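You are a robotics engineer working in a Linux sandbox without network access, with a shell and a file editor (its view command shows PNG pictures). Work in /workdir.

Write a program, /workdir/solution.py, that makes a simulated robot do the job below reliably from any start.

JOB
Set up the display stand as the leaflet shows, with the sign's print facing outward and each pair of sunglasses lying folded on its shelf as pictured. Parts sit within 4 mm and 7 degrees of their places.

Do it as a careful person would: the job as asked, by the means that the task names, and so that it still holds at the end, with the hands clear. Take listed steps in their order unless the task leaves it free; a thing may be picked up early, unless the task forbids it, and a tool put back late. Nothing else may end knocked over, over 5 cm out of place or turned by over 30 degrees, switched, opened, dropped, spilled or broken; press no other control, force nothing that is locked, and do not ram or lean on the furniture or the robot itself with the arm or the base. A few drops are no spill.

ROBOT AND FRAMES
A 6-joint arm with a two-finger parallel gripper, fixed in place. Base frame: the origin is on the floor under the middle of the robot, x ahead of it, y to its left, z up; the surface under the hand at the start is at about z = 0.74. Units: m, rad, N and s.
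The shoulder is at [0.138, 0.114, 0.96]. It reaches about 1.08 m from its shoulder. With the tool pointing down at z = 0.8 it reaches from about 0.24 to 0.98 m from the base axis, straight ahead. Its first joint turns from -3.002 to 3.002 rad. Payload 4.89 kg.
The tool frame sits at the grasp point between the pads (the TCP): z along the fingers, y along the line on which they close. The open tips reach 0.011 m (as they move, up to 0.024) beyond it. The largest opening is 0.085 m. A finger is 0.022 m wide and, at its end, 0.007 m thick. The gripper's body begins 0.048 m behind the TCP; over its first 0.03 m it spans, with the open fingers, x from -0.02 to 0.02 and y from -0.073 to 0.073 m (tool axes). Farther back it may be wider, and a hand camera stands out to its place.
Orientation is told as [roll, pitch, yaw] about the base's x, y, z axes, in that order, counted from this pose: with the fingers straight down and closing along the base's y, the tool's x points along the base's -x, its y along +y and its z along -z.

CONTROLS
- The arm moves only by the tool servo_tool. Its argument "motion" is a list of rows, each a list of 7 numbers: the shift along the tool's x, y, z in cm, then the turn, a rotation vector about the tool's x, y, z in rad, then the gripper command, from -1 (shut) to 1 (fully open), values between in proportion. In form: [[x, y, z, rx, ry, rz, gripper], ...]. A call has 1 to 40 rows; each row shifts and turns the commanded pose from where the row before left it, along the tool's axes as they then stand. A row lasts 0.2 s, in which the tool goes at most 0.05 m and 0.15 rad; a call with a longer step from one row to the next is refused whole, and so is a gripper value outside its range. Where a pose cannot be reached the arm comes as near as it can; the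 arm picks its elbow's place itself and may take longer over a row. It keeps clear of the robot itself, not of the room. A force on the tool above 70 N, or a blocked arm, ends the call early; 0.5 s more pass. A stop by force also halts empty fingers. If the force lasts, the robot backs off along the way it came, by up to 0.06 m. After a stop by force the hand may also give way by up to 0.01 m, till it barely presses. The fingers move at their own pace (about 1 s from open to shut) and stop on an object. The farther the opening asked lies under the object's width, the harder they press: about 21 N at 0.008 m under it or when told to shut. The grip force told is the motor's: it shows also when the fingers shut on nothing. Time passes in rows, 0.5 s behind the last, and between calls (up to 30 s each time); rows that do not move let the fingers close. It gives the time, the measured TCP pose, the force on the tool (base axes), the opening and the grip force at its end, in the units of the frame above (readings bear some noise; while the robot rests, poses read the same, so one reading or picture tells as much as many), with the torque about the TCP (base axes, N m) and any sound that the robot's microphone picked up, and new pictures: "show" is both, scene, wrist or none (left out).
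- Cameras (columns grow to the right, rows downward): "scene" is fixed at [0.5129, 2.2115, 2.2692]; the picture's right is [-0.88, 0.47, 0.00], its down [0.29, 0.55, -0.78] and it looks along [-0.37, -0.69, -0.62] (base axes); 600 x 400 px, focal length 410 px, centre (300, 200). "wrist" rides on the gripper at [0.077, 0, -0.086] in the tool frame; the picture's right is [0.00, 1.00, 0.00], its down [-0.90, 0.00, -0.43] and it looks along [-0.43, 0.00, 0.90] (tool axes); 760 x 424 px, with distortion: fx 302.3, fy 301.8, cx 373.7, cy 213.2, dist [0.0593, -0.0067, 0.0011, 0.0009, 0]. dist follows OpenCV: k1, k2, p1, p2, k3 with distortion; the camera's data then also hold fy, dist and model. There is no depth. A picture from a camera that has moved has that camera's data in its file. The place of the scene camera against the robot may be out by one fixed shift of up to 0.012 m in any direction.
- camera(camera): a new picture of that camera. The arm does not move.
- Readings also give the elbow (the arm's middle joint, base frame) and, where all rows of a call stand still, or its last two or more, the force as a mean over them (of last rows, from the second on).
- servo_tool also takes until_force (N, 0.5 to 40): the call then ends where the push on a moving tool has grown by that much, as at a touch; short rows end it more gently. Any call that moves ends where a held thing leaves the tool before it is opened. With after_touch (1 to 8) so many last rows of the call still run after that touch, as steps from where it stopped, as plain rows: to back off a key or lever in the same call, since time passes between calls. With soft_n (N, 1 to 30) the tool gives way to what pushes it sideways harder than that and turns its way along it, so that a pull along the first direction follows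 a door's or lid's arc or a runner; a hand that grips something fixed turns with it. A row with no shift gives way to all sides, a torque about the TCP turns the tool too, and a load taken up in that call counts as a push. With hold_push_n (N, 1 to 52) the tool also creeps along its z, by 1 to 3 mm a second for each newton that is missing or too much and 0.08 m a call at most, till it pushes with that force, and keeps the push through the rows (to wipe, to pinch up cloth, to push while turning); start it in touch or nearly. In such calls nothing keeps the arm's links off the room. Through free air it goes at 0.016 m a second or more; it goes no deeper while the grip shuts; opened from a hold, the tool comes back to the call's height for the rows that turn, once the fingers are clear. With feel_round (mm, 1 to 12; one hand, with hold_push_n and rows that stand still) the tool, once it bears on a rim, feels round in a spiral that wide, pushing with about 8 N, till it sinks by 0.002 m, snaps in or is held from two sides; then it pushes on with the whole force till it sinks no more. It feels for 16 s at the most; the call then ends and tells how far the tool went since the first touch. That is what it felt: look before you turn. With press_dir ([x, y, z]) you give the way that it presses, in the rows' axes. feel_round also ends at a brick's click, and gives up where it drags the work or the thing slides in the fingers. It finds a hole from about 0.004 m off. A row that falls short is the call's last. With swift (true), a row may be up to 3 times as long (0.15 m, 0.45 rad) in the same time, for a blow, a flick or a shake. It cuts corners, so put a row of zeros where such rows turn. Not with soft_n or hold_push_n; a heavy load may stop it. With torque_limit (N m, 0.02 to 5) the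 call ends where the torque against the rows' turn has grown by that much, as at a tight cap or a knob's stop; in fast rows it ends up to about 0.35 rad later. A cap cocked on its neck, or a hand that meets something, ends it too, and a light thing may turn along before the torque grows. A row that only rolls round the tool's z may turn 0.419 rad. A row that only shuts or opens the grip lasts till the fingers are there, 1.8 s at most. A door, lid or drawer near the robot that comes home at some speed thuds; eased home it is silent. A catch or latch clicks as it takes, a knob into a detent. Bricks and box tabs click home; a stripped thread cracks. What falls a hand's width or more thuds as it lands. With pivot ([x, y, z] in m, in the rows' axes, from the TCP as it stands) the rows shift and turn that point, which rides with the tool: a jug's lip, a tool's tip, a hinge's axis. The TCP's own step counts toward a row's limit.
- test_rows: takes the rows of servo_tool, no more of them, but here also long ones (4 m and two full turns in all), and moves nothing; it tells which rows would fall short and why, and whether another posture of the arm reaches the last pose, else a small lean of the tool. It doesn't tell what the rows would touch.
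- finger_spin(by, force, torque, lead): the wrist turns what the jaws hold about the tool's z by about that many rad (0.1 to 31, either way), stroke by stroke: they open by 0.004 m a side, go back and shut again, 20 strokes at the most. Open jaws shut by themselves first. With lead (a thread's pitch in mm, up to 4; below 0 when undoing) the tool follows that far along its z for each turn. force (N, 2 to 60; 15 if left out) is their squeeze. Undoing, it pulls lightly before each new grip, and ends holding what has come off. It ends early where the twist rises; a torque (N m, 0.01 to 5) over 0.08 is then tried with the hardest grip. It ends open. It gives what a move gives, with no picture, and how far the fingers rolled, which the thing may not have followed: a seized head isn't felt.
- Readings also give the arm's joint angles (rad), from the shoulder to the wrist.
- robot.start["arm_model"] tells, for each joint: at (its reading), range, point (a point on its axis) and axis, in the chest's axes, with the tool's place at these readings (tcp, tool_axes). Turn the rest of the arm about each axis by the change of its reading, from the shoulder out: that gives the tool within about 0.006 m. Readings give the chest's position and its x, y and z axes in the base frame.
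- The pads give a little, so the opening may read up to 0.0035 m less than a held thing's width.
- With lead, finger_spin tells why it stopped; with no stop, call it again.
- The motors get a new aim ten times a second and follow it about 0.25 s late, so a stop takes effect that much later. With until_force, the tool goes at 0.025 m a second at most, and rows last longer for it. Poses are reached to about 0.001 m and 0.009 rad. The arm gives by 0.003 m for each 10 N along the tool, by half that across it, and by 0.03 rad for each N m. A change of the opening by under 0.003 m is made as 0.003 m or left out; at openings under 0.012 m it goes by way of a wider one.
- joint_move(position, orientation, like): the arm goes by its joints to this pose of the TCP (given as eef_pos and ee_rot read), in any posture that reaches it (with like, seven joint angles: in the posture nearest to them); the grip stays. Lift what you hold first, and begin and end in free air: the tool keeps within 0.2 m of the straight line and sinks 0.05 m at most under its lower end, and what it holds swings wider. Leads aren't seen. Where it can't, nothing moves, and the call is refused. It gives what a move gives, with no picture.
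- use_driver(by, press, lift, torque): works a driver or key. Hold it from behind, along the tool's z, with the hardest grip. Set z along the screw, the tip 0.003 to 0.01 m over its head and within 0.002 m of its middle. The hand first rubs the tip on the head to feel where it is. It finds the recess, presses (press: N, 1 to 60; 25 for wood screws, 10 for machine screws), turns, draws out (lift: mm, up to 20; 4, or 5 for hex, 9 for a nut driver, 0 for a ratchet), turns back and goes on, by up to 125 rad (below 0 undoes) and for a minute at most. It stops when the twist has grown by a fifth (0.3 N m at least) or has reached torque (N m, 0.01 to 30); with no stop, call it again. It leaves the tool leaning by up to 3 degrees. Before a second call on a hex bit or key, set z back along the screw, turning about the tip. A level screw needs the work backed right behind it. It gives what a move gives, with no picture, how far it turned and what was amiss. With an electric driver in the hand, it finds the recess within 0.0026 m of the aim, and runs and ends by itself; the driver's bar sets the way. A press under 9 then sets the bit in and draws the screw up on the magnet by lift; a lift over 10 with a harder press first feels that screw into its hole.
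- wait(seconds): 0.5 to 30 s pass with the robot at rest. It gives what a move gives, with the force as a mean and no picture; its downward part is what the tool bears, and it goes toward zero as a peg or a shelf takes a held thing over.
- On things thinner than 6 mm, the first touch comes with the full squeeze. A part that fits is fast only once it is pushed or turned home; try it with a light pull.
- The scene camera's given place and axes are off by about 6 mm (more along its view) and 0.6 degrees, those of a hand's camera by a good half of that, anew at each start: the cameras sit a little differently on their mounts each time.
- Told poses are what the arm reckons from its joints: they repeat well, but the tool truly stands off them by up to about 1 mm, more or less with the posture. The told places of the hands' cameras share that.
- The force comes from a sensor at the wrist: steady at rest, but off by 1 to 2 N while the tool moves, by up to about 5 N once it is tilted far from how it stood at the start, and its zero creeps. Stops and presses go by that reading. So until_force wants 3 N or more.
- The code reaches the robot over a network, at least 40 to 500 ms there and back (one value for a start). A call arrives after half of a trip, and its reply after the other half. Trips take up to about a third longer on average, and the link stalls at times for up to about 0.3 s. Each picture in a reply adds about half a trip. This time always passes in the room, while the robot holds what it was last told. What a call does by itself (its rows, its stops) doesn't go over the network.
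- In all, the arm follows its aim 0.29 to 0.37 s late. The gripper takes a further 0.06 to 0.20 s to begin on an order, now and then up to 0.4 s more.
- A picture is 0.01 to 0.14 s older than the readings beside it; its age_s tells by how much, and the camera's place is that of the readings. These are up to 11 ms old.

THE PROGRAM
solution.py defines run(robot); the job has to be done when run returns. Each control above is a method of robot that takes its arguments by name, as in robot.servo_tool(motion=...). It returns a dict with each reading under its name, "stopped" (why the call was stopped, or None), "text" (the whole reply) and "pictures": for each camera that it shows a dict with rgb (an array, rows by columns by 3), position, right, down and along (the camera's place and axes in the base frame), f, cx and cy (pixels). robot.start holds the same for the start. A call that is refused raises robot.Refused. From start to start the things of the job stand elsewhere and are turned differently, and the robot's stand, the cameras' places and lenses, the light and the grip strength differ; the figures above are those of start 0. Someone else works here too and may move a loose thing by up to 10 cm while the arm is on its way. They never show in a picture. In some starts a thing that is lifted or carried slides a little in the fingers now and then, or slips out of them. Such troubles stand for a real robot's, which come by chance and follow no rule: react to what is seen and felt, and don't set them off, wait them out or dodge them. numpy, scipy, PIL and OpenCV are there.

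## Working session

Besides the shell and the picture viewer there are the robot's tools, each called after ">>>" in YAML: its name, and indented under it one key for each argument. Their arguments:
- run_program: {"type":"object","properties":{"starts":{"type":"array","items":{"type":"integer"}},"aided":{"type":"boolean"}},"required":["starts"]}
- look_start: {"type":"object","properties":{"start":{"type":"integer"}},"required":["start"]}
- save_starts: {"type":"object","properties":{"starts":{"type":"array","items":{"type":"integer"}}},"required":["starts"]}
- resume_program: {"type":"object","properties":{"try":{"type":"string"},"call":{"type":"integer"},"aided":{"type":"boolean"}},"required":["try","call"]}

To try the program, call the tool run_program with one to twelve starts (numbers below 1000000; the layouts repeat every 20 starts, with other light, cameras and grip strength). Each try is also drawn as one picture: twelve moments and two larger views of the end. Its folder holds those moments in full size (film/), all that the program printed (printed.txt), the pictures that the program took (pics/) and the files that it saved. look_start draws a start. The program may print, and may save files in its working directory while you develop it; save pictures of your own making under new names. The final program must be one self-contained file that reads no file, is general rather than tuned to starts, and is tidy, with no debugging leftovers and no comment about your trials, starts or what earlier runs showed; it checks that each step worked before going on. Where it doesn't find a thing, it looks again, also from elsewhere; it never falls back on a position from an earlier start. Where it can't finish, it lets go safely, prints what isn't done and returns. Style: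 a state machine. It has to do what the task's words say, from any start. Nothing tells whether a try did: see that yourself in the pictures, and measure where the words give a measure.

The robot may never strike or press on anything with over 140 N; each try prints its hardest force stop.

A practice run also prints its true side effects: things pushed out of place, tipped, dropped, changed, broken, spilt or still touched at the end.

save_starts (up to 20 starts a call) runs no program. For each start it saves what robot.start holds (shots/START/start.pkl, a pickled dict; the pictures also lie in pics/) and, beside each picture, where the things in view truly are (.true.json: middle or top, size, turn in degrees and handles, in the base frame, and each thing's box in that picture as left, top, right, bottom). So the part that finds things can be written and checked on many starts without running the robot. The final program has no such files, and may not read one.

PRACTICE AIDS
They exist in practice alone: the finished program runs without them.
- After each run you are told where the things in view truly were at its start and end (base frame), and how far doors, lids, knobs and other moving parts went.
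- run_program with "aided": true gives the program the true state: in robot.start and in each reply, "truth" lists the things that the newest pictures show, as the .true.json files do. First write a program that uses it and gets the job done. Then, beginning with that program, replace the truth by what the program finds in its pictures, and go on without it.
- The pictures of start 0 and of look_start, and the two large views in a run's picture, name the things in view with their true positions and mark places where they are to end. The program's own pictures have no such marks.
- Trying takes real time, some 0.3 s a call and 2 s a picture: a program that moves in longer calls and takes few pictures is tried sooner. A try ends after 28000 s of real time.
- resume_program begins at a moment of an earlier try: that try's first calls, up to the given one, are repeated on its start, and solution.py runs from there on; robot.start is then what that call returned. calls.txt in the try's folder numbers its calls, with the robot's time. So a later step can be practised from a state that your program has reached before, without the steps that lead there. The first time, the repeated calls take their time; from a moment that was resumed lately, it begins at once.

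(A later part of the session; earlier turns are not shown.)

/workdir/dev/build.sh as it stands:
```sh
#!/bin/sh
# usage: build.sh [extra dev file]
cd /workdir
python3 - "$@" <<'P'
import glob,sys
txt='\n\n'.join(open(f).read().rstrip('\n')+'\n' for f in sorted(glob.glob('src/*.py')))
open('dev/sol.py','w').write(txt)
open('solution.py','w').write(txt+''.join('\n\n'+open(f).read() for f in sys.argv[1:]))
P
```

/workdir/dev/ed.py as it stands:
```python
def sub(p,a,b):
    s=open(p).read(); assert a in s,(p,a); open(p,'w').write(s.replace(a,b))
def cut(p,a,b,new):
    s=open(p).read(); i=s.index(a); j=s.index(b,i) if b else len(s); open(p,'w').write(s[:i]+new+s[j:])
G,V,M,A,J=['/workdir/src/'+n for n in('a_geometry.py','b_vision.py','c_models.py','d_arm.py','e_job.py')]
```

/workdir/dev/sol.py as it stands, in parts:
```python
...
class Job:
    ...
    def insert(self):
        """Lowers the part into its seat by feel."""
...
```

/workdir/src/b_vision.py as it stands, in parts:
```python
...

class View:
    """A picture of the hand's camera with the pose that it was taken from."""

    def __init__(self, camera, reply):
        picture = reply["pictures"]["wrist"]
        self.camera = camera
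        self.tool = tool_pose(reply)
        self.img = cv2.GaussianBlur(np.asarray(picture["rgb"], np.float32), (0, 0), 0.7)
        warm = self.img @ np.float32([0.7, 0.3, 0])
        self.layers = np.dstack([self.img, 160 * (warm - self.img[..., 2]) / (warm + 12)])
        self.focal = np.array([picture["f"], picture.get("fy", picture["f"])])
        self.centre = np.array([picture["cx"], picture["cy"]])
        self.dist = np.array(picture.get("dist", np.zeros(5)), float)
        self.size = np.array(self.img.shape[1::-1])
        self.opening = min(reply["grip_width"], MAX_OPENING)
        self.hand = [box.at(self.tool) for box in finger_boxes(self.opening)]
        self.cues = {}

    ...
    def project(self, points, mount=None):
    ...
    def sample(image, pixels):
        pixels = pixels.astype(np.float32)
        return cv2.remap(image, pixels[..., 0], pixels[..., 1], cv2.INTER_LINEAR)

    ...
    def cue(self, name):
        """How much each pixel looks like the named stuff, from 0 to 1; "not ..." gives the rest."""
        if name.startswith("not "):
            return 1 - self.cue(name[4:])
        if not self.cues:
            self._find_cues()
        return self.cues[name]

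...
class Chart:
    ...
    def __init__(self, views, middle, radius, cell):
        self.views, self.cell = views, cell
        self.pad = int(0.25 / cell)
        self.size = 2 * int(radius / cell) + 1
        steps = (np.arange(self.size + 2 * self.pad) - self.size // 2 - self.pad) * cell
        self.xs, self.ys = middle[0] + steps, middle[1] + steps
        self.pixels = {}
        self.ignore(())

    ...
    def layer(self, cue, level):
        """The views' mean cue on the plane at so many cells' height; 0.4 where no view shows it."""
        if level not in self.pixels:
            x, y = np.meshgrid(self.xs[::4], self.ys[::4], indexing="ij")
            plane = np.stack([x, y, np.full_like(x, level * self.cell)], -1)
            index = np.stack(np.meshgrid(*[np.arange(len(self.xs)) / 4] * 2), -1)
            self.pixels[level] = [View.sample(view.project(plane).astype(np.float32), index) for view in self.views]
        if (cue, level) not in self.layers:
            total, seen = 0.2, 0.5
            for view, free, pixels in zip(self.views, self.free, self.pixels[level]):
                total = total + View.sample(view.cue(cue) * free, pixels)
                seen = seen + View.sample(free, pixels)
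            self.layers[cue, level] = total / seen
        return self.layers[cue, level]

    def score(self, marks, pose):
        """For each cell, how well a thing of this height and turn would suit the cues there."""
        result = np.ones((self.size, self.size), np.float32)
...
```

View /workdir/dev/a.png

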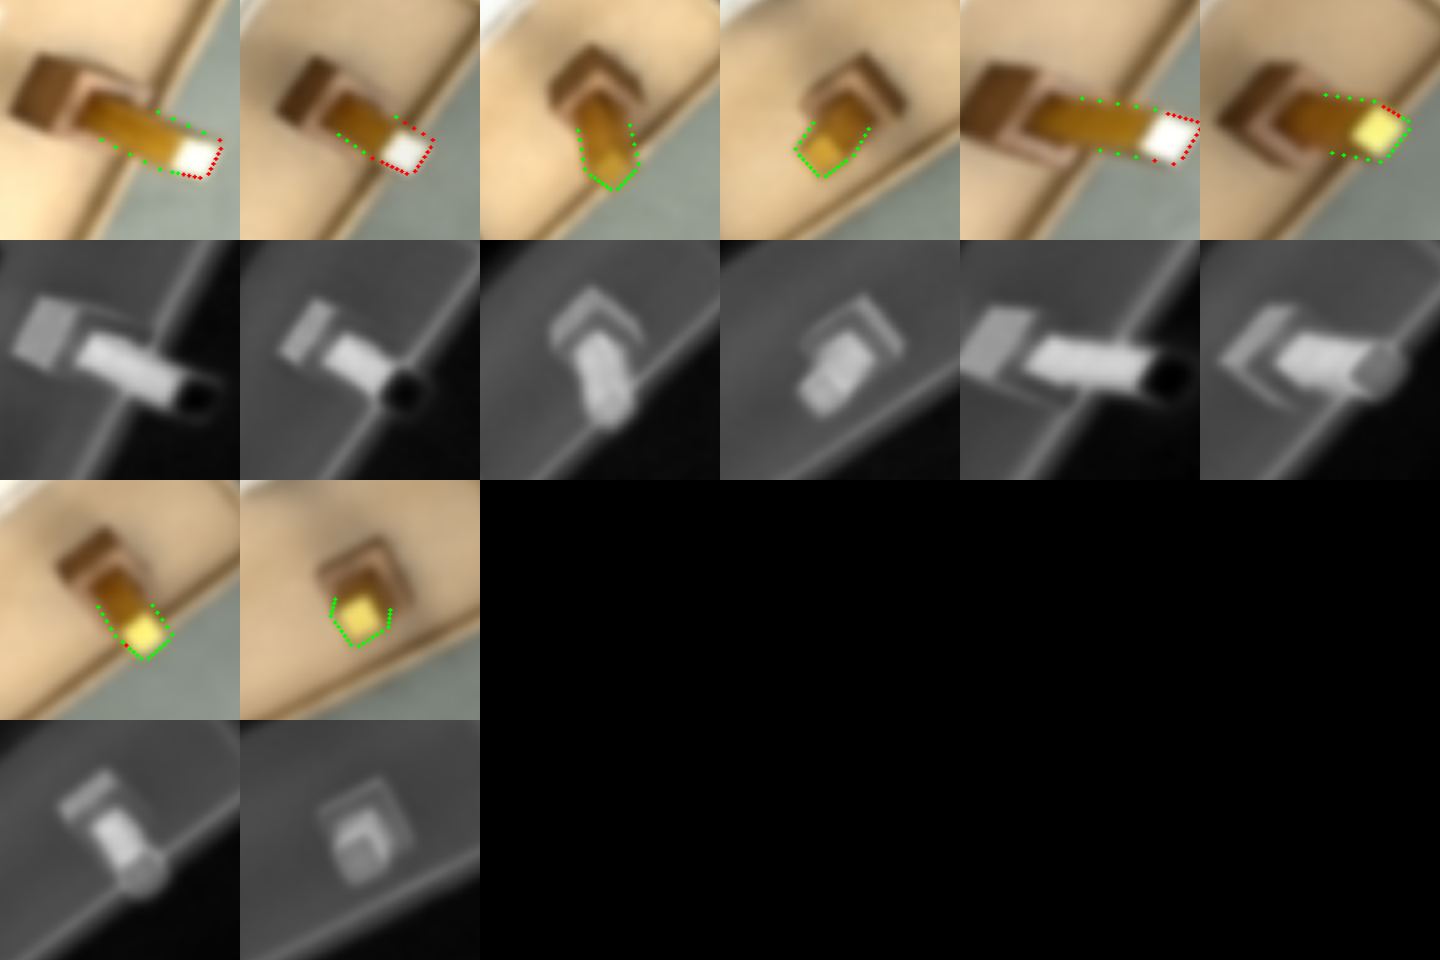

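```bash
cd /workdir && python3 - <<'P'
import sys;sys.path.insert(0,'dev')
from ed import *
sub(V,"""        self.img = cv2.GaussianBlur(np.asarray(picture["rgb"], np.float32), (0, 0), 0.7)
        warm = self.img @ np.float32([0.7, 0.3, 0])
        self.layers = np.dstack([self.img, 160 * (warm - self.img[..., 2]) / (warm + 12)])
""","""        img = cv2.GaussianBlur(np.asarray(picture["rgb"], np.float32), (0, 0), 0.7)
        self.layers = np.dstack([img, 160 * yellowness(img)])
        self.img = self.layers[..., :3]
""")
sub(V,"""class View:
""",'''def yellowness(img):
    """Near 0.8 on brass in any light; a small glare next to brass is a glint on it."""
    warm = img @ np.float32([0.7, 0.3, 0])
    share = (warm - img[..., 2]) / (warm + 12)
    _, labels, stats, _ = cv2.connectedComponentsWithStats((img[..., 1] > 215).astype(np.uint8))
    on_brass = np.bincount(labels[cv2.dilate(share, np.ones((5, 5))) > 0.62], minlength=len(stats)) > 2
    glints = (on_brass & (stats[:, cv2.CC_STAT_AREA] < 1500))[labels].astype(np.float32)
    return share + np.maximum(0.75 - share, 0) * np.minimum(1.6 * cv2.GaussianBlur(glints, (0, 0), 0.8), 1)


class View:
''')
cut(V,"        if level not in self.pixels:","        return self.layers[cue, level]","""        if (cue, level) not in self.layers:
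            x, y = np.meshgrid(self.xs[::4], self.ys[::4], indexing="ij")
            plane = np.stack([x, y, np.full_like(x, level * self.cell)], -1)
            total, seen = 0.2, 0.5
            for view, free in zip(self.views, self.free):
                pixels = View.sample(view.project(plane).astype(np.float32), self.index)
                total = total + View.sample(view.cue(cue) * free, pixels)
                seen = seen + View.sample(free, pixels)
            self.layers[cue, level] = total / seen
""")
sub(V,"        self.pixels = {}\n","        self.index = np.stack(np.meshgrid(*[np.arange(len(steps)) / 4] * 2), -1).astype(np.float32)\n")
sub(V,"        pixels = pixels.astype(np.float32)\n        return cv2.remap(image, pixels[..., 0], pixels[..., 1], cv2.INTER_LINEAR)","        return cv2.remap(image, pixels.astype(np.float32, copy=False), None, cv2.INTER_LINEAR)")
P
dev/build.sh dev/harness.py;  python3 dev/bench.py 012_start0 012_start1 013_start2 013_start3  013_start5 013_start6 013_start7 013_start9 | grep -v "^Not done"
```

```text
12 0 sho q0.81 0.4/7 | med q1.00 1.8/13 | tal q1.00 1.2/14 | sig q0.95 2.1/1 | she q0.94 0.8/0 | she q0.90 1.0/0 | she q0.88 1.5/0 | yel q0.92 0.7/0 | tea q0.85 1.0/0 | pin q0.96 1.6/0 4s
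12 1 sho q0.97 0.7/3 | med q0.97 0.8/1 | tal q1.00 0.5/4 | sig q0.89 0.8/0 | she q0.86 1.4/0 | she q0.85 1.6/0 | she q0.83 1.7/0 | yel q0.97 0.2/0 | tea q0.97 1.3/0 | pin q0.95 1.5/0 4s
13 2 sho q0.83 0.9/1 | med q0.98 | tal q0.95 | sig q0.93 | she q0.87 | she q0.85 | she q0.81 | yel q0.95 | tea q0.88 | pin q0.99 4s
13 3 sho q0.75 5.8/5 | med q0.88 1.2/0 | tal q0.94 1.3/8 | sig q0.83 1.7/0 | she q0.91 82.6/0 | she q0.91 1.7/0 | she q0.88 1.2/0 | yel q0.89 | tea q0.78 | pin q0.93 4s
13 5 sho q0.83 4.1/2 | med q0.92 0.7/3 | tal q1.00 1.4/11 | sig q0.89 1.1/0 | she q0.94 0.5/0 | she q0.87 0.6/0 | she q0.85 79.3/6 | yel q0.85 0.3/0 | tea q0.65 1.1/1 | pin q0.92 0.9/0 4s
13 6 sho q0.75 0.3/1 | med q0.98 1.3/1 | tal q1.00 1.4/12 | sig q0.99 0.6/0 | she q0.93 0.6/0 | she q0.93 0.7/0 | she q0.84 1.0/0 | yel q0.90 0.6/0 | tea q0.89 0.8/0 | pin q0.95 1.1/0 4s
13 7 sho q0.97 1.0/7 | med q0.99 0.7/4 | tal q1.00 2.7/9 | sig q0.97 1.3/1 | she q0.93 1.4/0 | she q0.89 1.1/0 | she q0.89 1.3/0 | yel q1.00 0.5/0 | tea q0.97 0.8/0 | pin q0.97 0.6/0 4s
13 9 sho q0.96 0.5/1 | med q0.98 0.5/5 | tal q1.00 0.9/6 | sig q0.89 0.7/0 | she q0.89 1.1/0 | she q0.89 1.0/0 | she q0.86 1.1/0 | yel q0.96 0.6/0 | tea q0.96 0.9/0 | pin q0.98 0.8/0 4s
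```

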